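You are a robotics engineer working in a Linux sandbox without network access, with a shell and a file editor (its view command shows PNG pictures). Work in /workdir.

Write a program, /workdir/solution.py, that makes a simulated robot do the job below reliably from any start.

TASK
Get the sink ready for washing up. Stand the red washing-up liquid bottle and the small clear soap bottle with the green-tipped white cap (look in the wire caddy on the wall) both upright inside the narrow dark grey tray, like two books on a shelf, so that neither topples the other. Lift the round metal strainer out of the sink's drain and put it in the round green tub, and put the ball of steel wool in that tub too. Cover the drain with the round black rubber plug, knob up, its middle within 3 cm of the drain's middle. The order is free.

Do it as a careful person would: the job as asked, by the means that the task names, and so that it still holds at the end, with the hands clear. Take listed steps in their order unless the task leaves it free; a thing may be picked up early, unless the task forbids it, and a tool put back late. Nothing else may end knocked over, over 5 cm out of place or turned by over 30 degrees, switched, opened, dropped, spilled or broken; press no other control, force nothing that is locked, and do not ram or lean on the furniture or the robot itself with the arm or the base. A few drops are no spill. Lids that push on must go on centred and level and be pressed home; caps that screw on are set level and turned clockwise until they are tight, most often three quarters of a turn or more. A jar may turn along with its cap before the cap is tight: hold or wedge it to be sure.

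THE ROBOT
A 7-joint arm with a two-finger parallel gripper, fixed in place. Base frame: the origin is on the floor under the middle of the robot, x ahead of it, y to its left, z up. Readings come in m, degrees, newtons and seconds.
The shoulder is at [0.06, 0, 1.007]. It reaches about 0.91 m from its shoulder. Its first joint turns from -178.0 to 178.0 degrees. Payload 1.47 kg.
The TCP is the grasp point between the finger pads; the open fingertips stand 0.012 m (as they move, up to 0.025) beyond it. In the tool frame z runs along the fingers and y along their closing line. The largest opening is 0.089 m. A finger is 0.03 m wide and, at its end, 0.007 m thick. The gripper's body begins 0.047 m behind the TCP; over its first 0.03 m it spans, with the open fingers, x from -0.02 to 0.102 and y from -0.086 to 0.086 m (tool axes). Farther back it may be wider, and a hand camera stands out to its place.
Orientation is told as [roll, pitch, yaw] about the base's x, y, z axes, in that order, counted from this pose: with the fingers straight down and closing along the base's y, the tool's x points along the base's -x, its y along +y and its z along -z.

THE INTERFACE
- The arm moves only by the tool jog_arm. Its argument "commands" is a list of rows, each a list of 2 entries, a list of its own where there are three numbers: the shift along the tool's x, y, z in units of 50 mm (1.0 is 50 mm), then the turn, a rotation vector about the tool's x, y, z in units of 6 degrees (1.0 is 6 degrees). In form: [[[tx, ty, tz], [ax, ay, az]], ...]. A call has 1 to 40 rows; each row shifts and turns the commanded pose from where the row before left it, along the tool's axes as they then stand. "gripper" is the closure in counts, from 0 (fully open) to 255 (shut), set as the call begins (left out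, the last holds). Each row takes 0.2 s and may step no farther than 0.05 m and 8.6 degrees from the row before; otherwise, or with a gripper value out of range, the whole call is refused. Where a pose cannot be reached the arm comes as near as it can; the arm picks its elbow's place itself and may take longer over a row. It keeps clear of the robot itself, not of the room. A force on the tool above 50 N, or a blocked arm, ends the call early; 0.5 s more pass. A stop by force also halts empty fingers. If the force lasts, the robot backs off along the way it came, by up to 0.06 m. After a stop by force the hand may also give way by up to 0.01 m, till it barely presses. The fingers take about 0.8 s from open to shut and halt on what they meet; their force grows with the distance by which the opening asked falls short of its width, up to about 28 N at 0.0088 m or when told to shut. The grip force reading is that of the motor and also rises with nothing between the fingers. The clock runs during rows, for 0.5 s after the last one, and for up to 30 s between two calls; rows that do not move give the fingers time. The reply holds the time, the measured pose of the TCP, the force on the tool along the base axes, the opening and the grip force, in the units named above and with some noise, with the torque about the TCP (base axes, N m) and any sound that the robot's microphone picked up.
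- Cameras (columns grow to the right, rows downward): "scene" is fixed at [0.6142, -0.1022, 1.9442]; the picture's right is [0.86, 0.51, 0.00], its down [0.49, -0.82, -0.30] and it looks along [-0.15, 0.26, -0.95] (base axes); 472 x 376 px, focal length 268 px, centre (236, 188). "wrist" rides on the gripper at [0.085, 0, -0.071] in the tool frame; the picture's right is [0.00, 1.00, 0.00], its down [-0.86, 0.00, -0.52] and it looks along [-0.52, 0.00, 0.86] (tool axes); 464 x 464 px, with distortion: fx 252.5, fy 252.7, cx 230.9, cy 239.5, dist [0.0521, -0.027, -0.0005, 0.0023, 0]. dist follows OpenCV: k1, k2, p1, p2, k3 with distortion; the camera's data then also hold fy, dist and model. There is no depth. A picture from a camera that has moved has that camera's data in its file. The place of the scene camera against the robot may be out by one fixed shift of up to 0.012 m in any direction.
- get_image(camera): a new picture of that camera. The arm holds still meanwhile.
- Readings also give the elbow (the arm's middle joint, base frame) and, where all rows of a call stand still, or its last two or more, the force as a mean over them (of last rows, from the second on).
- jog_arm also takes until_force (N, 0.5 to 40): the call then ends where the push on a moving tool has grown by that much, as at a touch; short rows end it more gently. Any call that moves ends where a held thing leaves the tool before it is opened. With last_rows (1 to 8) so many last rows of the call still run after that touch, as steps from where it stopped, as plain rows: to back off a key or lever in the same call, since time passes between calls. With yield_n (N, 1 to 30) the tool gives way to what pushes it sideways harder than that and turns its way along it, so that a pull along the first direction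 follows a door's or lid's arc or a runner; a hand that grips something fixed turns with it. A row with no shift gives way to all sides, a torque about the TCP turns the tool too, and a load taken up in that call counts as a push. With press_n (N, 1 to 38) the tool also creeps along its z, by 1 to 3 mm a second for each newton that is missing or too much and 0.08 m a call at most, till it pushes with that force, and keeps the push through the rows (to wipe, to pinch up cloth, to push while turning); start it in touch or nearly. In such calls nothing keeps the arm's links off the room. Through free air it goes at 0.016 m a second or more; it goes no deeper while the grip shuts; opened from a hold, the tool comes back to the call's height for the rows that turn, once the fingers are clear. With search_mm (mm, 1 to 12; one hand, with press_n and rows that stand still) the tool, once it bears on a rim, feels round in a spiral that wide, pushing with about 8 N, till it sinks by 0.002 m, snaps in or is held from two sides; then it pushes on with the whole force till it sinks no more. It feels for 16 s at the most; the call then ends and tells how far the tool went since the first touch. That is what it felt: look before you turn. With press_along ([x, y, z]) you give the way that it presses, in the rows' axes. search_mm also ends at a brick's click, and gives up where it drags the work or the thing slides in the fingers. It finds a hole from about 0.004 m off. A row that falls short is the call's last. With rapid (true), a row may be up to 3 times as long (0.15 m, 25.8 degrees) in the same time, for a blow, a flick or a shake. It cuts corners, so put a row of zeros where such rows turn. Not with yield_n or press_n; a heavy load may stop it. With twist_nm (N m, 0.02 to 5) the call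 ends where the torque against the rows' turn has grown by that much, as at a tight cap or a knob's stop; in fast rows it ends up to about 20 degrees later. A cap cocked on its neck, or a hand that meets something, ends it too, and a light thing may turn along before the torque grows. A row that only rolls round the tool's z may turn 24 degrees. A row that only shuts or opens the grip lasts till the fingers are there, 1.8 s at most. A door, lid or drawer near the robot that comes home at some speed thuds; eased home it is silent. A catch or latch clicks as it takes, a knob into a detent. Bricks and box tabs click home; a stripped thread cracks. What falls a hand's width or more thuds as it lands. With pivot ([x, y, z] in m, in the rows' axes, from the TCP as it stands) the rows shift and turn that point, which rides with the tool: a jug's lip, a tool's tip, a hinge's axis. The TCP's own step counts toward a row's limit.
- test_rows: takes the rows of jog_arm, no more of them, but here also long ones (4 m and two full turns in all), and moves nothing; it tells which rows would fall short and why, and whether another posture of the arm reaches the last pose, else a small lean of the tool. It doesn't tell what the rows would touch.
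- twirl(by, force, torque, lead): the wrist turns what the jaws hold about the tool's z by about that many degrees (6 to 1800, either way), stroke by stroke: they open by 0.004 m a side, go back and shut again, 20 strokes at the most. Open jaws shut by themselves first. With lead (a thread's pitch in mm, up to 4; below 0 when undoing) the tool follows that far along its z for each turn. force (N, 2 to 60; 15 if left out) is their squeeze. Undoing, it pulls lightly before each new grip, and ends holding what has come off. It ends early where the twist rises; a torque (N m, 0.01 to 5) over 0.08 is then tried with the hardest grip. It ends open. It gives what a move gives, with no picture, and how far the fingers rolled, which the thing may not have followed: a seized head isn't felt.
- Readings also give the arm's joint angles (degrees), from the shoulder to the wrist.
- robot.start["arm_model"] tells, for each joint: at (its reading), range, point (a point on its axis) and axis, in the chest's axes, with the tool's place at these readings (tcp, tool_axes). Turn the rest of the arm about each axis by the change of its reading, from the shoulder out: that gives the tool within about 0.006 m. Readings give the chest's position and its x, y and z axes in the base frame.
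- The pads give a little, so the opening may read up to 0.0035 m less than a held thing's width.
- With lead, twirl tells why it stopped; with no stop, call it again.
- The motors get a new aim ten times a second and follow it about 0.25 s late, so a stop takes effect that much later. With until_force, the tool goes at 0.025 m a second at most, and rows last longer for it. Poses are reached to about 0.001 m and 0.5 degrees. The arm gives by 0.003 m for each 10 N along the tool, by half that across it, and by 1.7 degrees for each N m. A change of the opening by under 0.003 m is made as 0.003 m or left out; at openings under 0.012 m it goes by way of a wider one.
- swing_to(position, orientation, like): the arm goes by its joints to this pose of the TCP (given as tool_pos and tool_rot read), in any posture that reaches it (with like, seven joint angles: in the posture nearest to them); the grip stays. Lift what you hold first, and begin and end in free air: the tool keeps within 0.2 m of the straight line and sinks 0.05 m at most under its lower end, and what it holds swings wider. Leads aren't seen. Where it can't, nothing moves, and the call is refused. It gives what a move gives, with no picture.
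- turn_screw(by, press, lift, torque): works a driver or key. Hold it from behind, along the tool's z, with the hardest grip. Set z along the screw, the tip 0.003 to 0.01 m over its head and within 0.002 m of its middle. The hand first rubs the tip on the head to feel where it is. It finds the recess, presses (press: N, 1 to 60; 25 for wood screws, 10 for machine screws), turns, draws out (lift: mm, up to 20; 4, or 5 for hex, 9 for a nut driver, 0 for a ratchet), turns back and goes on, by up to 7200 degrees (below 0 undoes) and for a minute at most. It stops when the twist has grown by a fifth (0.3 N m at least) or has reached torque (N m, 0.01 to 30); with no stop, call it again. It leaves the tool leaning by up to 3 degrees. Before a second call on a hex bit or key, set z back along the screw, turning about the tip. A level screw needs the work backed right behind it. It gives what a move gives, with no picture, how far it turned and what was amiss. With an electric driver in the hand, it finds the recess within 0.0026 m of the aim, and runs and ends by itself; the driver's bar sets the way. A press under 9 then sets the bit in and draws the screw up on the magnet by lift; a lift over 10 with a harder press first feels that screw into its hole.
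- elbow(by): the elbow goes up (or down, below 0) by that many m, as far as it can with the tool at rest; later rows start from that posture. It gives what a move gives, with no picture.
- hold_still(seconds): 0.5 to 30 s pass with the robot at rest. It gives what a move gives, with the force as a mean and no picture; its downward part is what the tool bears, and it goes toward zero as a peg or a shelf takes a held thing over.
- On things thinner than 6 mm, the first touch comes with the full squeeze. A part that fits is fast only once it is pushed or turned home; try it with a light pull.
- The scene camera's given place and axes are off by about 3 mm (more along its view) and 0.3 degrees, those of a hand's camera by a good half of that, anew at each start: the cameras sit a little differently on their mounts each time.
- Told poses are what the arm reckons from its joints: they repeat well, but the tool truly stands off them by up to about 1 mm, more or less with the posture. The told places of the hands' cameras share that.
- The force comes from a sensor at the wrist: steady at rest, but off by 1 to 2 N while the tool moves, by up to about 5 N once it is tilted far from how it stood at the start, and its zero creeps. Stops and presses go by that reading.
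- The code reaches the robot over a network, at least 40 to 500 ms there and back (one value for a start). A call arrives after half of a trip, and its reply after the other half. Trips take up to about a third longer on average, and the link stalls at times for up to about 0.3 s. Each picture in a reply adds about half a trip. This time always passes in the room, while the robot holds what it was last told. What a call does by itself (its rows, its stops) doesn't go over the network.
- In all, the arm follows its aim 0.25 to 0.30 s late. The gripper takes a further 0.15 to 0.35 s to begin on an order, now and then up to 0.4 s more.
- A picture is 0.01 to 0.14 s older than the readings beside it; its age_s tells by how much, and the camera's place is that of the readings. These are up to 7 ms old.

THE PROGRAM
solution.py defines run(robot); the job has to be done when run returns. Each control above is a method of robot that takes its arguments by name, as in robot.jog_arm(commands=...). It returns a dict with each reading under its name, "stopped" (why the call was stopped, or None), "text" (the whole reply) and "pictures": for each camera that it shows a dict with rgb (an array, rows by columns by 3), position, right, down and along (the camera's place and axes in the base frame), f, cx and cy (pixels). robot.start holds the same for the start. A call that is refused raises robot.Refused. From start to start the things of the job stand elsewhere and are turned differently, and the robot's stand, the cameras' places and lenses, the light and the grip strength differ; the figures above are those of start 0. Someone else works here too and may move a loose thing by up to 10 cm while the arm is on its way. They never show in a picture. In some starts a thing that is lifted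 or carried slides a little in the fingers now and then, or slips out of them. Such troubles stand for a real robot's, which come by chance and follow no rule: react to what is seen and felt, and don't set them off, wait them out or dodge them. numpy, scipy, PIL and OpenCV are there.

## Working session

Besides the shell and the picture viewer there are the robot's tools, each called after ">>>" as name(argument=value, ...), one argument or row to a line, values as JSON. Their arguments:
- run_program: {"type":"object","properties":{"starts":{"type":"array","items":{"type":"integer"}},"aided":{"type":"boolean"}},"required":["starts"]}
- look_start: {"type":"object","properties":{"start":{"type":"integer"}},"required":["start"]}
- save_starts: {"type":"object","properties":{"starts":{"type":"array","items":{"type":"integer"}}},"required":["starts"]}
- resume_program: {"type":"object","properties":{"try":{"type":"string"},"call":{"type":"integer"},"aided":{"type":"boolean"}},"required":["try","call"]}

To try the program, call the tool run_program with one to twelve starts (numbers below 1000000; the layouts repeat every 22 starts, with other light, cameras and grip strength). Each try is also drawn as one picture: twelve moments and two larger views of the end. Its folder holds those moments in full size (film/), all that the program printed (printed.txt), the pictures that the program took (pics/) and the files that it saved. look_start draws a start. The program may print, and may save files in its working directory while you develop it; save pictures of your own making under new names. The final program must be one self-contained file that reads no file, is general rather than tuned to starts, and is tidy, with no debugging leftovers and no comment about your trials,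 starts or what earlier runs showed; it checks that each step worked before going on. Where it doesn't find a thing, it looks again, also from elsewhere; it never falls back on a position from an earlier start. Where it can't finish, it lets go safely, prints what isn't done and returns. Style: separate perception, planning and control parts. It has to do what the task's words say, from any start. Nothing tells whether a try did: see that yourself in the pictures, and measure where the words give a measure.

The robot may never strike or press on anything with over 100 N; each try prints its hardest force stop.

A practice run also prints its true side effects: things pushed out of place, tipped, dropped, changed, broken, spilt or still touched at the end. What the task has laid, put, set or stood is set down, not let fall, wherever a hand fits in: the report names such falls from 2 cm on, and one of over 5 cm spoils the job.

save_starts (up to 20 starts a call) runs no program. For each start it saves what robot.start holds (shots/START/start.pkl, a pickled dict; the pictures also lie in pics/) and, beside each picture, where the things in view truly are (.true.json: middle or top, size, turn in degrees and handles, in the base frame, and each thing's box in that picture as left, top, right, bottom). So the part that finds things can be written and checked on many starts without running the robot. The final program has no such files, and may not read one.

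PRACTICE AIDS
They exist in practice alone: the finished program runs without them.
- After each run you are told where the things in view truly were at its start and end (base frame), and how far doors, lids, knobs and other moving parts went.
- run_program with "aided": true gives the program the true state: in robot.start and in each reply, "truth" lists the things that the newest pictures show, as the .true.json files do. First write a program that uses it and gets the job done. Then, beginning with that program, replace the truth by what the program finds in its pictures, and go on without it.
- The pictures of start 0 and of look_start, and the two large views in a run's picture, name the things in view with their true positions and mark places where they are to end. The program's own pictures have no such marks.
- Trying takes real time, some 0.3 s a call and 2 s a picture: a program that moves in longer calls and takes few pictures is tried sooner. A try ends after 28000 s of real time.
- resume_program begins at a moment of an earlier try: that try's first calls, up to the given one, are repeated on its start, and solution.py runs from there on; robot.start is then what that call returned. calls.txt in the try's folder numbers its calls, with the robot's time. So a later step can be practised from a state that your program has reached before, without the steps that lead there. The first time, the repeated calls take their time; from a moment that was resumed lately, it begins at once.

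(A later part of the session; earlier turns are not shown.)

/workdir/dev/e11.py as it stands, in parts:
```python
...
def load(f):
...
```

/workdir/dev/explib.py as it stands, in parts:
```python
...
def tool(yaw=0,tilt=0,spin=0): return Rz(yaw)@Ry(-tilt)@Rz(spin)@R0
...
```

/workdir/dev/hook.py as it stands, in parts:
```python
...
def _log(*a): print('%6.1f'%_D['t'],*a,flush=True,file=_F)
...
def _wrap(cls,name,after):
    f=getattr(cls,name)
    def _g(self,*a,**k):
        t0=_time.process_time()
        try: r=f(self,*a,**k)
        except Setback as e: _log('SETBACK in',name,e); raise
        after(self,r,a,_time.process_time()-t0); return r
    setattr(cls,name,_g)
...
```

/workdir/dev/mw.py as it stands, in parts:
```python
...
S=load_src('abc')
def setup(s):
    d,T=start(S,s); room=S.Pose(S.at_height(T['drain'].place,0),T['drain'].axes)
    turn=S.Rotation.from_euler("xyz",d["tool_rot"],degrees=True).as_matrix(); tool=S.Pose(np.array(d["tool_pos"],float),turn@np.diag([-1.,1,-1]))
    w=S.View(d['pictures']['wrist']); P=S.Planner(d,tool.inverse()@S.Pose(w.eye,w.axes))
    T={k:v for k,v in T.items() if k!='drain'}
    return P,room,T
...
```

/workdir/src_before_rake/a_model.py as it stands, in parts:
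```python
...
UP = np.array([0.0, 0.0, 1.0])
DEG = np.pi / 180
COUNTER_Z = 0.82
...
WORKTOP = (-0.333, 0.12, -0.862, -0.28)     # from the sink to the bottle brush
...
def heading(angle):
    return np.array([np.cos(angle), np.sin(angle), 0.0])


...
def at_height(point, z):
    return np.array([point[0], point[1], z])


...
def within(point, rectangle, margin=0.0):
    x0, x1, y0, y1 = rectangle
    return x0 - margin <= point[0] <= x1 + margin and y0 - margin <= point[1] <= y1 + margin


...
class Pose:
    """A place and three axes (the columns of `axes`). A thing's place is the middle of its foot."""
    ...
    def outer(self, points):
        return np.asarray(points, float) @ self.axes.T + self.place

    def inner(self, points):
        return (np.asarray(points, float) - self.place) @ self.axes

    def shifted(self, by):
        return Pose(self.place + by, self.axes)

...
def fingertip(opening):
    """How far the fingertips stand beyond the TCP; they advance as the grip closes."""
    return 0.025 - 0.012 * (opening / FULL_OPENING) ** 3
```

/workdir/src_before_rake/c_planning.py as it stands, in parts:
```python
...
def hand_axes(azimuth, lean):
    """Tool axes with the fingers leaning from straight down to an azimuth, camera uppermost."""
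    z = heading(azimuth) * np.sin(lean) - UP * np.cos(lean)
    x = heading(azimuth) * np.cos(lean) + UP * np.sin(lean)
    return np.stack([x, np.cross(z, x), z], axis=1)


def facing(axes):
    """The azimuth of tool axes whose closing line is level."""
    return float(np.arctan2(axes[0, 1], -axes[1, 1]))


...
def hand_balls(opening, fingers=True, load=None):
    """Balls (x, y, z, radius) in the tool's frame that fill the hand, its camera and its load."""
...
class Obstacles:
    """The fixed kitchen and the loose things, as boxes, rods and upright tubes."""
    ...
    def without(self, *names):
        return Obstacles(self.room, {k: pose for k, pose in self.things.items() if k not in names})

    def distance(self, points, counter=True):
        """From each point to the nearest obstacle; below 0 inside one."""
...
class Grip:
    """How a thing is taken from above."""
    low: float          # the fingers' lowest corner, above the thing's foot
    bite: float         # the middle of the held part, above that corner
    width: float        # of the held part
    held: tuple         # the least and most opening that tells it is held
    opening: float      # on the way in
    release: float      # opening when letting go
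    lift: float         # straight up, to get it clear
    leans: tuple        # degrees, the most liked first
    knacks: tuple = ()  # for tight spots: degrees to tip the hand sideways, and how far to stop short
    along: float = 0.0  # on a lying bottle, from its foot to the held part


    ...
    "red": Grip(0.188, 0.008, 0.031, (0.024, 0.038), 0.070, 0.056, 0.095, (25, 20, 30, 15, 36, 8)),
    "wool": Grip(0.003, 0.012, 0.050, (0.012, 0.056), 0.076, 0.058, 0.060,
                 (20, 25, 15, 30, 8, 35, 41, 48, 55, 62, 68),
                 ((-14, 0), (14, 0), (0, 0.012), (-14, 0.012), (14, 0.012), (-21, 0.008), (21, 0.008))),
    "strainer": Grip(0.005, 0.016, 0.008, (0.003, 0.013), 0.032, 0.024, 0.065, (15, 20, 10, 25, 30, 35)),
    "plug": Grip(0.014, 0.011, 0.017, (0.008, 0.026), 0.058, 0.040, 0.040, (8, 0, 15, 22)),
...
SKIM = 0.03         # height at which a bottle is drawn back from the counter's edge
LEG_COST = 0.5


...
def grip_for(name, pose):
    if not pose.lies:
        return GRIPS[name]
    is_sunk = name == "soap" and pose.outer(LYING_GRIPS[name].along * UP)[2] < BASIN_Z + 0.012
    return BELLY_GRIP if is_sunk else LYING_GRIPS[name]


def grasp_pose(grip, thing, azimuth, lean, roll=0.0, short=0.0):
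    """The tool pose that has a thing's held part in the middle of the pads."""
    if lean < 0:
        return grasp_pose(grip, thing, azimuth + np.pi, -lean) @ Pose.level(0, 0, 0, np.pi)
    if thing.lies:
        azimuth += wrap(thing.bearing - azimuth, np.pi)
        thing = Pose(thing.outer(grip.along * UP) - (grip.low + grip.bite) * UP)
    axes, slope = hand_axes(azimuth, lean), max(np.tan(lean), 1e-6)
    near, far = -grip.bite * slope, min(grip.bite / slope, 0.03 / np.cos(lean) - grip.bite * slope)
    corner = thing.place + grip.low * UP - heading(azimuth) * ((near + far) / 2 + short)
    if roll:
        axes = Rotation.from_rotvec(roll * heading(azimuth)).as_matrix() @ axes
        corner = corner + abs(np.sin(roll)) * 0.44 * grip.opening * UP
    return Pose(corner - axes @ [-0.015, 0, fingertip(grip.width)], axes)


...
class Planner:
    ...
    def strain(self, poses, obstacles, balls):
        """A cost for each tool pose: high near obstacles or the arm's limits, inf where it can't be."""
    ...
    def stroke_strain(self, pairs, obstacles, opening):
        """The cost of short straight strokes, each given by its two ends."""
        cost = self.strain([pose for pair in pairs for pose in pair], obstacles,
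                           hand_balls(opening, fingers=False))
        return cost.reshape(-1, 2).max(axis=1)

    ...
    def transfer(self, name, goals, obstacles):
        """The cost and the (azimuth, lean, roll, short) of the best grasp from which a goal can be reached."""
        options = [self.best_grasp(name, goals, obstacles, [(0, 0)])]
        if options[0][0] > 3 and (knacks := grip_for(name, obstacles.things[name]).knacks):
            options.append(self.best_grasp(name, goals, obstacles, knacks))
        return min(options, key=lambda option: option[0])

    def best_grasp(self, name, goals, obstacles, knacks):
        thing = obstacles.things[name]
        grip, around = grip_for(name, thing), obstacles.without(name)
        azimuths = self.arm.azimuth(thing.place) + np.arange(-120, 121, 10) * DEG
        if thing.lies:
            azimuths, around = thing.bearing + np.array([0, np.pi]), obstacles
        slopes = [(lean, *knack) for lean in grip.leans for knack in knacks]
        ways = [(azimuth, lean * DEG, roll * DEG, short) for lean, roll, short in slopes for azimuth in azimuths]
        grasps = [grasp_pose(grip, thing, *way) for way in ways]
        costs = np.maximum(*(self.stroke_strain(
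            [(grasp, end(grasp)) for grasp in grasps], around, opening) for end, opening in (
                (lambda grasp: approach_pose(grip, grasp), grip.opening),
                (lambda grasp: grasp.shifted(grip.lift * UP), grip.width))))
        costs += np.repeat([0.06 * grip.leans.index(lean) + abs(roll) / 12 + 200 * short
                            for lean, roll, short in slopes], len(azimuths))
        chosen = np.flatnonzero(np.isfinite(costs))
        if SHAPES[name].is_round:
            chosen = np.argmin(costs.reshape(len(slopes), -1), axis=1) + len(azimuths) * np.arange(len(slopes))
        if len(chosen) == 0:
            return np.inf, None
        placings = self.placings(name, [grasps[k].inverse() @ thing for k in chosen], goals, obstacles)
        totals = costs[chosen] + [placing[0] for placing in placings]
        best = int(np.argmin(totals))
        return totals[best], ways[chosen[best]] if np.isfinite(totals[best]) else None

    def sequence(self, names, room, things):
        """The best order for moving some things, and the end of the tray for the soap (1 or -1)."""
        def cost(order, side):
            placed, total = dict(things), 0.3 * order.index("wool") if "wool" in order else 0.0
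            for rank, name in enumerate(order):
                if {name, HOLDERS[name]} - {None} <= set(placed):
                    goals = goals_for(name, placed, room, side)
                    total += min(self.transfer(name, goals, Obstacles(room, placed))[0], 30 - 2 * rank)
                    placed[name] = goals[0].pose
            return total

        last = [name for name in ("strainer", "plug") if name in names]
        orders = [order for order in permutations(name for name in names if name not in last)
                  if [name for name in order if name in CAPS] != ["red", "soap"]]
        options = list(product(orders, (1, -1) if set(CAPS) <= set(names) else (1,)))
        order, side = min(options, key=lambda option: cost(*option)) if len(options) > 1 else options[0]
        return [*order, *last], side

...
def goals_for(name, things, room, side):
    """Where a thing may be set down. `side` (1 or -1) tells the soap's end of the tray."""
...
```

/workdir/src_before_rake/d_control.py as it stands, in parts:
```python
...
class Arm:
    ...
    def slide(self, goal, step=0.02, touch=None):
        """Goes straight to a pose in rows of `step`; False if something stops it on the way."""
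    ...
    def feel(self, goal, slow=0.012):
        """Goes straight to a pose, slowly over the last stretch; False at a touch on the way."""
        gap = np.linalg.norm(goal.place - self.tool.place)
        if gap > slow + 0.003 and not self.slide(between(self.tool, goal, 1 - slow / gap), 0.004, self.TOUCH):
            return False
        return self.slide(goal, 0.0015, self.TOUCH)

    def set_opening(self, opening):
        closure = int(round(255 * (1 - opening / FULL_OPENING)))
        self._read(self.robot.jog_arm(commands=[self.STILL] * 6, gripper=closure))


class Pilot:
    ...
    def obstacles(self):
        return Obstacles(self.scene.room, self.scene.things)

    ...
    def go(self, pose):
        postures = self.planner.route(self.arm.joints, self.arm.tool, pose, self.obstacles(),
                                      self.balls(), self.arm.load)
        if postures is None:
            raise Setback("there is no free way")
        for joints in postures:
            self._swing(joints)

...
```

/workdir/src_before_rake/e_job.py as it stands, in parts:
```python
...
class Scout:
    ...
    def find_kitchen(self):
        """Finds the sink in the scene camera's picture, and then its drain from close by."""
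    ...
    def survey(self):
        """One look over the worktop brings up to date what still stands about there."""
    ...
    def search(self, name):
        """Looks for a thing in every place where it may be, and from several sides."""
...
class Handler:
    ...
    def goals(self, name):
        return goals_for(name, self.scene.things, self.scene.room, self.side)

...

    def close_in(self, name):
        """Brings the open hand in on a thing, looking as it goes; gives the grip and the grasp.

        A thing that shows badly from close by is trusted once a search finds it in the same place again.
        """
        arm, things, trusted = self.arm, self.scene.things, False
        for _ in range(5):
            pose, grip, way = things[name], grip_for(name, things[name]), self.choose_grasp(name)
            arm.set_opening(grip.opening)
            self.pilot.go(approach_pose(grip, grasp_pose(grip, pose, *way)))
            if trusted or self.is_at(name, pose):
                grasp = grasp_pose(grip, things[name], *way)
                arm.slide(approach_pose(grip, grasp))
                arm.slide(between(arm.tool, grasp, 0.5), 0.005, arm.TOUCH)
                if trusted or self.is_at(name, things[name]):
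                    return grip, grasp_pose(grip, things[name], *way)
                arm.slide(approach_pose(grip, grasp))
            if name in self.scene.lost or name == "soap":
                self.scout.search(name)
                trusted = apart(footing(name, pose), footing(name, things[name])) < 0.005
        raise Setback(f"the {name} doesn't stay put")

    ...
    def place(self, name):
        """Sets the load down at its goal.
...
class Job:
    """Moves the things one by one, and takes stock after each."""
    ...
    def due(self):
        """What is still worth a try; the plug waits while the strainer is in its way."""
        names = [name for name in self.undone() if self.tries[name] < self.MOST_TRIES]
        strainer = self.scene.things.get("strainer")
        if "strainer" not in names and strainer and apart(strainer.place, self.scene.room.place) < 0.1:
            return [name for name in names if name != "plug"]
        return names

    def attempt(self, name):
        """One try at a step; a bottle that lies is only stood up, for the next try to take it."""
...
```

>>> run_program(
  starts=[4,9,10,14],
  aided=true,
)

```text
start 4: the program ran to its end; ended at 84 s after 47 calls; force stops 0; side effects: colander is still touched; picture: runs/026_start4/film.png
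truly, at the start (base frame, m): washing-up liquid bottle middle [0.329, -0.487, 0.921], turned 12.0 degrees; door tray top [0.578, -0.382, 0.824], turned -83.0 degrees; dish soap bottle middle [0.815, 0.098, 0.995], turned 82.0 degrees; drain strainer middle [0.597, 0.047, 0.629], turned -90.0 degrees; small plastic tub middle [0.43, -0.69, 0.852], turned -90.0 degrees; steel scourer middle [0.55, -0.61, 0.835], turned -90.0 degrees; sink plug middle [0.425, -0.355, 0.835], turned 76.0 degrees; plug hole top [0.597, 0.047, 0.654], turned -90.0 degrees; rubber band middle [0.716, -0.12, 1.026]; rubber band end middle [0.679, -0.184, 0.985]; rubber band middle [0.719, -0.117, 1.025]; swivel spout middle [0.676, -0.157, 0.958], turned to 41.0 degrees (shut 41.0, open 0.0); rubber band middle [0.724, -0.113, 1.025]; rubber band middle [0.727, -0.11, 1.025]; rubber band middle [0.73, -0.107, 1.025]; rubber band middle [0.733, -0.105, 1.024]
truly, at the end (base frame, m): washing-up liquid bottle middle [0.329, -0.487, 0.921], turned 12.0 degrees; door tray top [0.578, -0.382, 0.824], turned -83.0 degrees; dish soap bottle middle [0.815, 0.098, 0.995], turned 82.0 degrees; drain strainer middle [0.597, 0.047, 0.629], turned -90.0 degrees; small plastic tub middle [0.43, -0.69, 0.852], turned -90.0 degrees; steel scourer middle [0.599, -0.682, 0.835], turned -86.0 degrees; sink plug middle [0.425, -0.355, 0.835], turned 76.0 degrees; plug hole top [0.597, 0.047, 0.654], turned -90.0 degrees; colander middle [0.7, -0.76, 0.883], turned -90.0 degrees; top drawer of the right unit middle [0.487, -0.7, 0.702], slid to 0.0 (shut 0.0, open 0.455); bottle brush middle [0.43, -0.85, 0.852], turned 0.0 degrees; wire utensil holder middle [0.722, -0.422, 0.935], turned -90.0 degrees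; storage tray middle [0.578, -0.382, 0.861], turned -83.0 degrees; cutting board middle [0.828, -0.45, 0.949], turned -90.0 degrees; cap of the red washing-up liquid bottle middle [0.329, -0.487, 1.018], turned 12.0 degrees
truly, parts that move: swivel spout turns from 41 (shut) to 0 (open) degrees: 41 at the start, 41 to 41 on the way, 41 at the end; filter tap knob turns from 0 (shut) to 90 (open) degrees: -0 at the start, -0 to -0 on the way, -0 at the end; mixer lever turns from 0 (shut) to 24 (open) degrees: -0 at the start, -0 to -0 on the way, -0 at the end; top drawer of the right unit slides from 0 (shut) to 455 (open) mm: 0 at the start, 0 to 0 on the way, 0 at the end
Not done: wool (not seen in its place).

start 9: the program ran to its end; ended at 146 s after 73 calls; force stops 0; side effects: none; picture: runs/026_start9/film.png
truly, at the start (base frame, m): washing-up liquid bottle middle [0.261, -0.403, 0.921], turned -37.0 degrees; door tray top [0.522, -0.324, 0.824], turned 105.0 degrees; dish soap bottle middle [0.745, 0.2, 0.995], turned -90.0 degrees; drain strainer middle [0.547, 0.147, 0.629], turned -90.0 degrees; small plastic tub middle [0.329, -0.623, 0.852], turned -96.0 degrees; steel scourer middle [0.5, -0.51, 0.835], turned -90.0 degrees; sink plug middle [0.318, -0.225, 0.836], turned -5.0 degrees; plug hole top [0.547, 0.147, 0.654], turned -90.0 degrees; rubber band middle [0.666, -0.02, 1.026]; rubber band middle [0.669, -0.017, 1.025]; rubber band middle [0.674, -0.013, 1.025]; rubber band middle [0.677, -0.01, 1.025]; mixer lever middle [0.7, 0.01, 1.071], turned to -0.0 degrees (shut 0.0, open 24.0); rubber band middle [0.68, -0.007, 1.025]; rubber band middle [0.683, -0.005, 1.024]; swivel spout middle [0.626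, -0.057, 0.958], turned to 41.0 degrees (shut 41.0, open 0.0)
truly, at the end (base frame, m): washing-up liquid bottle middle [0.261, -0.403, 0.921], turned -37.0 degrees; door tray top [0.522, -0.324, 0.824], turned 105.0 degrees; dish soap bottle middle [0.745, 0.2, 0.995], turned -90.0 degrees; drain strainer middle [0.547, 0.147, 0.629], turned -90.0 degrees; small plastic tub middle [0.3, -0.547, 0.852], turned -96.0 degrees; steel scourer middle [0.486, -0.539, 0.835], turned -90.0 degrees; sink plug middle [0.318, -0.225, 0.836], turned -5.0 degrees; plug hole top [0.547, 0.147, 0.654], turned -90.0 degrees; colander middle [0.65, -0.66, 0.882], turned -90.0 degrees; storage tray middle [0.522, -0.324, 0.861], turned 105.0 degrees; bottle brush middle [0.38, -0.75, 0.852], turned 0.0 degrees; cap of the red washing-up liquid bottle middle [0.261, -0.403, 1.018], turned -37.0 degrees; wire utensil holder middle [0.672, -0.322, 0.935], turned -90.0 degrees; cutting board middle [0.778, -0.35, 0.949], turned -90.0 degrees
truly, parts that move: mixer lever turns from 0 (shut) to 24 (open) degrees: -0 at the start, -0 to -0 on the way, -0 at the end; swivel spout turns from 41 (shut) to 0 (open) degrees: 41 at the start, 41 to 41 on the way, 41 at the end; filter tap knob turns from 0 (shut) to 90 (open) degrees: -0 at the start, -0 to -0 on the way, -0 at the end; top drawer of the right unit slides from 0 (shut) to 455 (open) mm: 0 at the start, 0 to 0 on the way, 0 at the end
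Not done: wool (not seen in its place).

start 10: the program ran to its end; ended at 81 s after 49 calls; force stops 0; side effects: none; picture: runs/026_start10/film.png
truly, at the start (base frame, m): washing-up liquid bottle middle [0.292, -0.423, 0.921], turned 1.0 degrees; door tray top [0.527, -0.318, 0.824], turned -88.0 degrees; dish soap bottle middle [0.754, 0.181, 0.995], turned -16.0 degrees; drain strainer middle [0.547, 0.147, 0.629], turned -90.0 degrees; small plastic tub middle [0.29, -0.576, 0.852], turned 154.0 degrees; steel scourer middle [0.492, -0.619, 0.835], turned 95.0 degrees; sink plug middle [0.265, -0.287, 0.835], turned 94.0 degrees; plug hole top [0.547, 0.147, 0.654], turned -90.0 degrees; rubber band middle [0.666, -0.02, 1.026]; rubber band middle [0.669, -0.017, 1.025]; rubber band middle [0.674, -0.013, 1.025]; rubber band middle [0.677, -0.01, 1.025]; mixer lever middle [0.7, 0.01, 1.071], turned to -0.0 degrees (shut 0.0, open 24.0); rubber band middle [0.68, -0.007, 1.025]; rubber band end middle [0.629, -0.084, 0.985]; rubber band middle [0.683, -0.005, 1.024]
truly, at the end (base frame, m): washing-up liquid bottle middle [0.292, -0.423, 0.921], turned 1.0 degrees; door tray top [0.527, -0.318, 0.824], turned -88.0 degrees; dish soap bottle middle [0.754, 0.181, 0.995], turned -16.0 degrees; drain strainer middle [0.547, 0.147, 0.629], turned -90.0 degrees; small plastic tub middle [0.29, -0.576, 0.852], turned 154.0 degrees; steel scourer middle [0.455, -0.58, 0.835], turned 95.0 degrees; sink plug middle [0.265, -0.287, 0.835], turned 94.0 degrees; plug hole top [0.547, 0.147, 0.654], turned -90.0 degrees; bottle brush middle [0.38, -0.75, 0.852], turned 0.0 degrees; colander middle [0.65, -0.66, 0.882], turned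 -90.0 degrees; cap of the red washing-up liquid bottle middle [0.292, -0.423, 1.018], turned 1.0 degrees; storage tray middle [0.527, -0.318, 0.861], turned -88.0 degrees; wire utensil holder middle [0.672, -0.322, 0.935], turned -90.0 degrees; cutting board middle [0.778, -0.35, 0.949], turned -90.0 degrees
truly, parts that move: mixer lever turns from 0 (shut) to 24 (open) degrees: -0 at the start, -0 to -0 on the way, -0 at the end; swivel spout turns from 41 (shut) to 0 (open) degrees: 41 at the start, 41 to 41 on the way, 41 at the end; filter tap knob turns from 0 (shut) to 90 (open) degrees: -0 at the start, -0 to -0 on the way, -0 at the end
Not done: wool (not seen in its place).

start 14: the program ran to its end; ended at 107 s after 63 calls; force stops 0; side effects: none; picture: runs/026_start14/film.png
truly, at the start (base frame, m): washing-up liquid bottle middle [0.36, -0.487, 0.921], turned 16.0 degrees; door tray top [0.486, -0.436, 0.824], turned 89.0 degrees; dish soap bottle middle [0.745, 0.1, 0.995], turned -90.0 degrees; drain strainer middle [0.547, 0.047, 0.629], turned -90.0 degrees; small plastic tub middle [0.279, -0.673, 0.852], turned 92.0 degrees; steel scourer middle [0.464, -0.645, 0.835], turned -15.0 degrees; sink plug middle [0.3, -0.328, 0.835], turned -121.0 degrees; plug hole top [0.547, 0.047, 0.654], turned -90.0 degrees; mixer lever middle [0.7, -0.09, 1.071], turned to -0.0 degrees (shut 0.0, open 24.0); rubber band middle [0.666, -0.12, 1.026]; rubber band middle [0.669, -0.117, 1.025]; rubber band middle [0.674, -0.113, 1.025]; rubber band middle [0.677, -0.11, 1.025]; rubber band middle [0.68, -0.107, 1.025]; rubber band middle [0.683, -0.105, 1.024]; hot-cold swing of the mixer lever middle [0.71, -0.081,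 1.051], turned to 41.0 degrees (shut 41.0, open -41.0)
truly, at the end (base frame, m): washing-up liquid bottle middle [0.36, -0.487, 0.921], turned 16.0 degrees; door tray top [0.486, -0.436, 0.824], turned 89.0 degrees; dish soap bottle middle [0.745, 0.1, 0.995], turned -90.0 degrees; drain strainer middle [0.547, 0.047, 0.629], turned -90.0 degrees; small plastic tub middle [0.258, -0.681, 0.852], turned 97.0 degrees; steel scourer middle [0.498, -0.641, 0.835], turned -17.0 degrees; sink plug middle [0.3, -0.328, 0.835], turned -121.0 degrees; plug hole top [0.547, 0.047, 0.654], turned -90.0 degrees; colander middle [0.65, -0.76, 0.882], turned -90.0 degrees; storage tray middle [0.486, -0.436, 0.861], turned 89.0 degrees; cap of the red washing-up liquid bottle middle [0.36, -0.487, 1.018], turned 16.0 degrees; bottle brush middle [0.38, -0.85, 0.852], turned 0.0 degrees; wire utensil holder middle [0.672, -0.422, 0.935], turned -90.0 degrees; cutting board middle [0.778, -0.45, 0.949], turned -90.0 degrees
truly, parts that move: mixer lever turns from 0 (shut) to 24 (open) degrees: -0 at the start, -0 to -0 on the way, -0 at the end; hot-cold swing of the mixer lever turns from 41 (shut) to -41 (open) degrees: 41 at the start, 41 to 41 on the way, 41 at the end; swivel spout turns from 41 (shut) to 0 (open) degrees: 41 at the start, 41 to 41 on the way, 41 at the end; filter tap knob turns from 0 (shut) to 90 (open) degrees: -0 at the start, -0 to -0 on the way, -0 at the end
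Not done: wool (not seen in its place).
```

```bash
cd /workdir; for s in 4 9 10 14; do echo == $s; grep -h "RAKE\|down\|rest\|drawn\|skip\|EXC" runs/026_start$s/log.txt | cut -c8-110 | tr '\n' '|' | sed 's/tilt [0-9a-zA-Z]*|/&\n/g'; done
```

```text
== 4
down -0.0139 [0.1 0.3 0.5]|rest [0.1 0.3 0.3]|drawn True [0.3 0.2 0.5] -0.0175|RAKE lean 20 open 0.0 way 180 moved [-81.  17.   0.] tilt 0|
skip 20 0|skip 20 90|skip 20 -90|down -0.0004 [0.5 0.4 2.1]|rest [ 1.1 -0.2  3.9]|drawn True [ 0.6 -1.1  4.7] -0.0004|RAKE lean 50 open 0.0 way 180 moved [34.  0.  0.] tilt 0|
down -0.0004 [0.7 0.3 1.6]|rest [-0.1  0.9  4.6]|drawn True [0.4 1.7 5.7] -0.0001|RAKE lean 50 open 0.0 way 0 moved [33.  1.  0.] tilt 0|
down -0.0003 [0.8 0.2 1.6]|rest [-0.1  0.8  4.3]|drawn True [-0.9 -0.6  5.7] -0.0005|RAKE lean 50 open 0.0 way 90 moved [31. -2.  0.] tilt 0|
skip 50 -90|== 9
down -0.0011 [-0.3  0.   0.7]|drawn None [ 1.6 -0.1  4.3] -0.0014|RAKE lean 20 open 0.0 way 180 moved [31.  0.  0.] tilt 0|
down -0.001 [-0.2  0.2  0.8]|drawn None [-0.1  0.4  2. ] -0.0011|RAKE lean 20 open 0.0 way 0 moved [32.  0.  0.] tilt 0|
down -0.0013 [-0.1  0.2  1.1]|drawn None [-0.6 -1.6  3.8] -0.0012|RAKE lean 20 open 0.0 way 90 moved [32.  1.  0.] tilt 0|
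down -0.001 [-0.2  0.   0.8]|drawn None [1.3 0.3 3.9] -0.001|RAKE lean 20 open 0.0 way -90 moved [32. -0.  0.] tilt 0|
down -0.0013 [-0.2  0.1  0.7]|drawn None [-0.7 -1.7  4.5] -0.0014|RAKE lean 50 open 0.0 way 180 moved [33.  1.  0.] tilt 0|
down -0.0014 [0.2 0.2 0.7]|drawn None [-0.5  2.1  6. ] -0.0014|RAKE lean 50 open 0.0 way 0 moved [34.  0.  0.] tilt 0|
down -0.0009 [0.  0.1 0.9]|drawn None [-1.5 -0.5  4.5] -0.0009|RAKE lean 50 open 0.0 way 90 moved [31. -2.  0.] tilt 0|
down -0.0014 [-0.1  0.   0.6]|drawn None [-0.6  1.1  3.2] -0.0015|RAKE lean 50 open 0.0 way -90 moved [34.  1.  0.] tilt 0|
== 10
skip 20 180|skip 20 0|skip 20 90|skip 20 -90|down -0.0008 [-0.2  0.1  0.7]|rest [-1.   1.2  3.9]|drawn True [ 1.3 -0.2  3.8] -0.001|RAKE lean 50 open 0.022 way 180 moved [34. -1.  0.] tilt 0|
down -0.0008 [-0.4  0.   0.8]|rest [-0.9  0.7  3.9]|drawn True [-1.7 -0.4  3.8] -0.001|RAKE lean 50 open 0.022 way 0 moved [34. -1.  0.] tilt 0|
down -0.0008 [-0.4 -0.1  0.7]|rest [-0.7  0.7  3.6]|drawn True [-0.1 -1.7  4.1] -0.0008|RAKE lean 50 open 0.022 way 90 moved [33.  1.  0.] tilt 0|
down -0.0007 [0.2 0.1 0.7]|rest [-0.4  1.2  4. ]|drawn True [ 1.9 -0.4  3.6] -0.0011|RAKE lean 50 open 0.022 way -90 moved [32.  0.  0.] tilt 0|
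== 14
down -0.0052 [0.6 0.4 1.1]|rest [0.3 0.3 3.7]|drawn True [ 0.7 -1.1  3.8] -0.0069|RAKE lean 20 open 0.034 way 180 moved [33. -3.  0.] tilt 0|
down -0.0065 [0.6 0.  1. ]|rest [ 1.  -0.6  3.5]|drawn True [1.1 1.5 3.7] -0.007|RAKE lean 20 open 0.034 way 0 moved [30. -1.  0.] tilt 0|
down -0.0048 [0.7 0.1 1.2]|rest [0.3 0.6 3.5]|drawn True [-0.3  0.2  2.7] -0.0063|RAKE lean 20 open 0.034 way 90 moved [35.  1.  0.] tilt 0|
down -0.0065 [0.5 0.4 1. ]|rest [0.2 0.7 3.7]|drawn True [1.9 0.3 4.1] -0.007|RAKE lean 20 open 0.034 way -90 moved [36. -1.  0.] tilt 0|
down -0.0042 [-0.5  1.1  0.5]|rest [-1.1  1.9  3.5]|drawn True [-0.2  1.1  0.5] -0.0069|RAKE lean 50 open 0.034 way 180 moved [0. 0. 0.] tilt 0|
down -0.0054 [-0.7  1.1  0.7]|rest [-1.2  2.1  3.8]|drawn True [-1.5  0.7  4. ] -0.0064|RAKE lean 50 open 0.034 way 0 moved [32.  1.  0.] tilt 0|
skip 50 90|skip 50 -90|
```

```bash
cd /workdir; python3 - <<'E'
p='src/c_planning.py'; s=open(p).read()
def rep(old,new):
    global s
    assert s.count(old)==1,old
    s=s.replace(old,new)
rep('''    knacks: tuple = ()  # for tight spots: degrees to tip the hand sideways, and how far to stop short
''','')
rep('''    "wool": Grip(0.003, 0.012, 0.050, (0.012, 0.056), 0.076, 0.058, 0.060,
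                 (20, 25, 15, 30, 8, 35, 41, 48, 55, 62, 68),
                 ((-14, 0), (14, 0), (0, 0.012), (-14, 0.012), (14, 0.012), (-21, 0.008), (21, 0.008))),
''','''    "wool": Grip(0.003, 0.012, 0.050, (0.012, 0.056), 0.076, 0.058, 0.060, (20, 25, 15, 30, 8, 35, 41, 48, 55)),
''')
rep('''LEG_COST = 0.5
''','''DRAW_RISE = 0.035   # the fingertips come down on the wool from this height
DRAW_COST = 2.0
LEG_COST = 0.5
''')
rep("def grasp_pose(grip, thing, azimuth, lean, roll=0.0, short=0.0):","def grasp_pose(grip, thing, azimuth, lean):")
rep('''    corner = thing.place + grip.low * UP - heading(azimuth) * ((near + far) / 2 + short)
    if roll:
        axes = Rotation.from_rotvec(roll * heading(azimuth)).as_matrix() @ axes
        corner = corner + abs(np.sin(roll)) * 0.44 * grip.opening * UP
    return Pose(corner - axes @ [-0.015, 0, fingertip(grip.width)], axes)
''','''    return corner_at(thing.place + grip.low * UP - heading(azimuth) * (near + far) / 2, axes, grip.width)
''')
rep('''def grasp_pose(grip''','''def corner_at(point, axes, opening):
    """The tool pose that has the fingers' lowest corner at a point."""
    return Pose(point - axes @ [-0.015, 0, fingertip(opening)], axes)


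def grasp_pose(grip''')
rep('''        """The cost and the (azimuth, lean, roll, short) of the best grasp from which a goal can be reached."""
        options = [self.best_grasp(name, goals, obstacles, [(0, 0)])]
        if options[0][0] > 3 and (knacks := grip_for(name, obstacles.things[name]).knacks):
            options.append(self.best_grasp(name, goals, obstacles, knacks))
        return min(options, key=lambda option: option[0])

    def best_grasp(self, name, goals, obstacles, knacks):
''','''        """The cost and the (azimuth, lean) of the best grasp from which a goal can be reached."""
''')
rep('''        slopes = [(lean, *knack) for lean in grip.leans for knack in knacks]
        ways = [(azimuth, lean * DEG, roll * DEG, short) for lean, roll, short in slopes for azimuth in azimuths]
''','''        ways = [(azimuth, lean * DEG) for lean in grip.leans for azimuth in azimuths]
''')
rep('''        costs += np.repeat([0.06 * grip.leans.index(lean) + abs(roll) / 12 + 200 * short
                            for lean, roll, short in slopes], len(azimuths))
''','''        ranks = np.arange(len(grip.leans))
        costs += np.repeat(0.06 * ranks, len(azimuths))
''')
rep("chosen = np.argmin(costs.reshape(len(slopes), -1), axis=1) + len(azimuths) * np.arange(len(slopes))",
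    "chosen = np.argmin(costs.reshape(len(ranks), -1), axis=1) + len(azimuths) * ranks")
rep('''    def sequence(self''','''    def touchings(self, obstacles):
        """The best tool poses that have the shut fingertips on top of the wool, and their costs."""
        top = obstacles.things["wool"].outer(0.03 * UP)
        tools = [corner_at(top - short * heading(azimuth), hand_axes(azimuth, lean), 0.0)
                 for azimuth in self.arm.azimuth(top) + np.arange(-120, 121, 10) * DEG
                 for lean in np.arange(8, 79, 7) * DEG for short in (0.0, 0.006)]
        costs = self.stroke_strain([(tool, tool.shifted(DRAW_RISE * UP)) for tool in tools],
                                   obstacles.without("wool"), 0.0)
        best = np.argsort(costs)[:24]
        return [tools[k] for k in best], costs[best]

    def drawing(self, goals, obstacles):
        """A tool pose and a shift that draw the wool to where it is much better to grasp, or None."""
        wool, around = obstacles.things["wool"], obstacles.without("wool")
        least, best = min(self.transfer("wool", goals, obstacles)[0], 99) - DRAW_COST, None
        if least < 3.5 or not np.isclose(wool.place[2], COUNTER_Z):
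            return None
        tools, costs = self.touchings(obstacles)
        for shift in (far * heading(way * DEG) for far in (0.04, 0.075, 0.11) for way in range(0, 360, 24)):
            steps = np.linspace(0, shift, 5)
            gaps = around.distance(wool.place + steps + 0.015 * UP, counter=False)
            if gaps[1:].min() < min(gaps[0], 0.033) or not within(around.room.inner(wool.place + shift), WORKTOP, -0.05):
                continue
            poses = [tool.shifted(step) for tool in tools for step in (*steps[1:], shift + DRAW_RISE * UP)]
            strains = np.maximum(costs, self.strain(poses, around, hand_balls(0.0, fingers=False))
                                 .reshape(len(tools), -1).max(axis=1))
            if np.isfinite(strains.min()):
                there = Obstacles(around.room, {**around.things, "wool": wool.shifted(shift)})
                cost = min(self.transfer("wool", goals, there)[0], 60 - 100 * gaps[-1]) + 0.3 * strains.min()
                if cost < least:
                    least, best = cost, (tools[np.argmin(strains)], shift)
        return best

    def sequence(self''')
rep('''                    goals = goals_for(name, placed, room, side)
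                    total += min(self.transfer(name, goals, Obstacles(room, placed))[0], 30 - 2 * rank)
''','''                    goals, obstacles = goals_for(name, placed, room, side), Obstacles(room, placed)
                    effort = self.transfer(name, goals, obstacles)[0]
                    if name == "wool" and not np.isfinite(effort):
                        effort = 3 * DRAW_COST + self.touchings(obstacles)[1][0]
                    total += min(effort, 30 - 2 * rank)
''')
open(p,'w').write(s)

p='src/e_job.py'; s=open(p).read()
rep('''    def close_in(self, name):''','''    def draw_out(self, tool, shift):
        """Draws the wool over the counter, out of a tight spot, under the shut fingertips."""
        arm, things = self.arm, self.scene.things
        arm.set_opening(0.0)
        self.pilot.go(tool.shifted(DRAW_RISE * UP))
        touched = not arm.feel(tool.shifted(-0.008 * UP), 0.022)
        start = arm.tool
        if touched and start.place[2] < tool.place[2] + 0.014:
            arm.slide(start.shifted(-0.003 * UP), 0.0015)
            arm.slide(start.shifted(shift - 0.003 * UP), 0.004, 8.0)
            things["wool"] = things["wool"].shifted(at_height(arm.tool.place - start.place, 0))
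        arm.slide(Pose(at_height(arm.tool.place, tool.place[2] + DRAW_RISE), tool.axes), 0.01)
        self.scout.search("wool")

    def close_in(self, name):''')
rep('''        for _ in range(5):
            pose, grip, way =''','''        for _ in range(5):
            if name == "wool" and (drawing := self.planner.drawing(self.goals(name), self.pilot.obstacles())):
                self.draw_out(*drawing)
                continue
            pose, grip, way =''')
open(p,'w').write(s)
E
cat > dev/mw3.py <<'E'
import sys; sys.path.insert(0,'/workdir/dev')
from mw import *
R=np.load('/workdir/dev/mw2.npy')
def job(s):
    P,room,T=setup(s); out=[]
    rows=[r for r in R if r[0]==s and r[5]>5.5]
    for p in [T['wool'].place]+[np.array([r[1],r[2],0.82]) for r in rows]:
        things=dict(T,wool=S.Pose(p)); goals=S.goals_for('wool',things,room,1); O=S.Obstacles(room,things)
        t0=time.process_time(); c0=P.transfer('wool',goals,O)[0]; d=P.drawing(goals,O); t=time.process_time()-t0
        c1=ct=lean=np.nan
        if d:
            c1=P.transfer('wool',goals,S.Obstacles(room,dict(T,wool=S.Pose(p+d[1]))))[0]; lean=np.degrees(np.arccos(-d[0].axes[2,2]))
        ct=P.touchings(O)[1][0]
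        out.append((s,len(out)>0,*room.inner(p)[:2],c0,ct,c1,np.linalg.norm(d[1]) if d else 0,lean,t))
    return out
if __name__=='__main__':
    with Pool(2) as Q: X=np.array(sum(Q.map(job,range(22),1),[]))
    np.save('/workdir/dev/mw3.npy',X)
    print('home',X[X[:,1]==0][:,4].round(1),'drawn',(X[X[:,1]==0][:,7]>0).sum())
    M=X[X[:,1]==1]; print(len(M),'inf',np.isinf(M[:,4]).sum(),'solved',(np.isinf(M[:,4])&np.isfinite(M[:,6])).sum(),'cpu',M[:,-1].mean(),M[:,-1].max())
    for r in M:
        if np.isinf(r[4]) and not np.isfinite(r[6]): print(r.round(3))
    print('after',np.sort(M[:,6]).round(1)); print('finite',M[np.isfinite(M[:,4])][:,[4,6]].round(1).tolist()); print('leans',np.sort(M[:,8]).round())
E
time python3 dev/mw3.py
```

```text
home [2.3 2.3 3.6 2.7 2.9 2.8 inf 2.3 2.3 1.8 3.8 2.5 2.1 2.9 2.6 4.7 2.4 4.1 2.9 3.8 1.9 5.2] drawn 1
85 inf 68 solved 64 cpu 8.015014345352938 13.86067405
[ 5.     1.    -0.044 -0.821    inf    inf    nan  0.       nan  1.525]
[ 6.     1.    -0.027 -0.746    inf  2.1      inf  0.04  50.     4.467]
[13.     1.    -0.032 -0.8      inf    inf    nan  0.       nan  1.489]
[21.     1.     0.034 -0.667    inf  2.784    inf  0.04  43.     2.232]
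after [1.7 1.8 1.8 1.8 1.8 1.8 1.8 1.9 1.9 1.9 1.9 2.  2.  2.  2.  2.1 2.1 2.1 2.1 2.1 2.1 2.2 2.3 2.3 2.3 2.3 2.4 2.4 2.4 2.4 2.6 2.6 2.6 2.6 2.6 2.6 2.9 2.9 2.9
 3.1 3.3 3.3 3.3 3.4 3.4 3.4 3.5 3.5 3.5 3.5 3.5 3.5 3.6 3.6 3.7 3.9 3.9 4.  4.1 4.1 4.4 4.4 4.4 4.6 4.6 4.7 4.8 4.9 5.7 5.8 5.8 6.  6.  6.5 6.7 6.7 inf inf
 nan nan nan nan nan nan nan]
finite [[6.1, 2.4], [8.0, 5.8], [7.8, nan], [8.0, 5.7], [6.1, nan], [5.9, nan], [7.3, nan], [5.7, 2.3], [7.3, 4.4], [6.7, nan], [8.3, 4.9], [5.9, 2.9], [5.9, 2.9], [5.8, 3.5], [6.8, 3.5], [6.3, 3.6], [5.7, 3.5]]
leans [ 8.  8. 15. 22. 22. 22. 22. 22. 29. 29. 29. 29. 29. 29. 29. 29. 29. 29. 29. 36. 36. 36. 36. 36. 36. 36. 36. 36. 36. 36. 36. 43. 43. 43. 43. 43. 43. 43. 43.
 43. 43. 43. 43. 43. 43. 43. 43. 43. 43. 43. 43. 43. 43. 43. 43. 43. 43. 43. 43. 43. 43. 50. 50. 50. 50. 50. 50. 50. 50. 50. 50. 50. 50. 50. 57. 57. 57. 57.
 nan nan nan nan nan nan nan]
real	6m44.701s
user	12m33.516s
sys	0m13.590s
```

```bash
cd /workdir; python3 - <<'E'
p='src/c_planning.py'; s=open(p).read()
def rep(old,new):
    global s
    assert s.count(old)==1,old
    s=s.replace(old,new)
rep('''        ranks = np.arange(len(grip.leans))
''','''        if name == "wool":      # it may lie so close to something that a finger doesn't fit between
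            balls = hand_balls(grip.opening)
            gaps = around.distance([grasp.outer(balls[:, :3]) for grasp in grasps], counter=False) - balls[:, 3]
            costs[gaps.min(axis=1) < 0.002] = np.inf
        ranks = np.arange(len(grip.leans))
''')
old=s[s.index('    def touchings(self'):s.index('    def sequence(self')]
new='''    def touch_strain(self, tools, shifts, obstacles):
        """For each tool pose, the worst cost of shifting it so with the fingers shut."""
        poses = [tool.shifted(shift) for tool in tools for shift in shifts]
        return self.strain(poses, obstacles, hand_balls(0.0)).reshape(len(tools), -1).max(axis=1)

    def touchings(self, obstacles):
        """The best tool poses that have the shut fingertips on top of the wool, and their costs."""
        top = obstacles.things["wool"].outer(0.03 * UP)
        tools = [corner_at(top - short * heading(azimuth), hand_axes(azimuth, lean), 0.0)
                 for azimuth in self.arm.azimuth(top) + np.arange(-120, 121, 10) * DEG
                 for lean in np.arange(8, 72, 7) * DEG for short in (0.0, 0.006)]
        costs = self.touch_strain(tools, (0 * UP, DRAW_RISE * UP), obstacles.without("wool"))
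        best = np.argsort(costs)[:24]
        return [tools[k] for k in best], costs[best]

    def drawing(self, goals, obstacles):
        """A tool pose and a shift that draw the wool to where it is much better to grasp, or None.

        If no such place is near, a roomier one will do.
        """
        wool, around, room = obstacles.things["wool"], obstacles.without("wool"), obstacles.room
        least, best = min(self.transfer("wool", goals, obstacles)[0], 99) - DRAW_COST, None
        if least < 3.5 or not np.isclose(wool.place[2], COUNTER_Z):
            return None
        tools, costs = self.touchings(obstacles)
        for shift in (far * heading(way * DEG) for far in (0.04, 0.075, 0.11) for way in range(0, 360, 24)):
            steps = np.linspace(0, shift, 5)
            gaps = around.distance(wool.place + steps + 0.015 * UP, counter=False)
            if gaps[1:].min() < min(gaps[0], 0.033) or not within(room.inner(wool.place + shift), WORKTOP, -0.05):
                continue
            strains = np.maximum(costs, self.touch_strain(tools, (*steps[1:], shift + DRAW_RISE * UP), around))
            if np.isfinite(strains.min()):
                there = Obstacles(room, {**around.things, "wool": wool.shifted(shift)})
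                cost = min(self.transfer("wool", goals, there)[0], 60 - 100 * gaps[-1]) + 0.3 * strains.min()
                if cost < least:
                    least, best = cost, (tools[np.argmin(strains)], shift)
        return best

'''
s=s.replace(old,new)
open(p,'w').write(s)
E
cat > dev/x_tight.py <<'E'


# ---- experiment: first push the wool into a tight spot, then do the wool step
import os as _os, re as _re
_START=int(_re.search(r'start(\d+)',_os.getcwd()).group(1))
_TARGET={7:(0.03,-0.629),0:(-0.026,-0.745),2:(-0.02,-0.593),5:(-0.025,-0.764),11:(0.032,-0.643),15:(0.001,-0.595),21:(0.025,-0.612),17:(-0.122,-0.634),6:(-0.027,-0.746),9:(0.027,-0.701),13:(-0.064,-0.785),16:(-0.008,-0.742)}[_START%22]
_wk=Job.work
def _work(self):
    self.scout.find_kitchen(); self.scout.survey()
    arm,scene,pilot,P=self.arm,self.scene,self.handler.pilot,self.planner
    target=scene.room.outer([*_TARGET,COUNTER_Z])
    for _ in range(3):
        if 'wool' in scene.lost: self.scout.search('wool')
        wool=scene.things['wool']; shift=target-wool.place
        if np.linalg.norm(shift)<0.008: break
        O=Obstacles(scene.room,{**scene.things,'wool':Pose(target)})
        tools,costs=P.touchings(O); tools=[t.shifted(-shift) for t in tools]
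        c=np.maximum(costs,P.touch_strain(tools,(*np.linspace(0,shift,5),DRAW_RISE*UP),O.without('wool')))
        if not np.isfinite(c.min()): _log('SETUP impossible'); break
        self.handler.draw_out(tools[np.argmin(c)],shift)
    _log('SETUP done',scene.room.inner(scene.things['wool'].place).round(3),_TARGET)
    while self.due():
        self.scout.survey(); self.attempt('wool')
Job.work=_work
Job.STEPS={'wool':'wool'}; Job.MOST_TRIES=3
E
cat >> dev/hook.py <<'E'
_wrap(Handler,'draw_out',lambda j,r,a,t:_log('DRAWN az %.0f lean %.0f'%(np.degrees(facing(a[0].axes)-j.scene.room.yaw),np.degrees(np.arccos(-a[0].axes[2,2]))),'shift',(a[1]@j.scene.room.axes).round(3),'now',j.scene.room.inner(j.scene.things['wool'].place).round(3)))
E
./build.sh dev dev/x_tight.py
```

```text
(no output)
```

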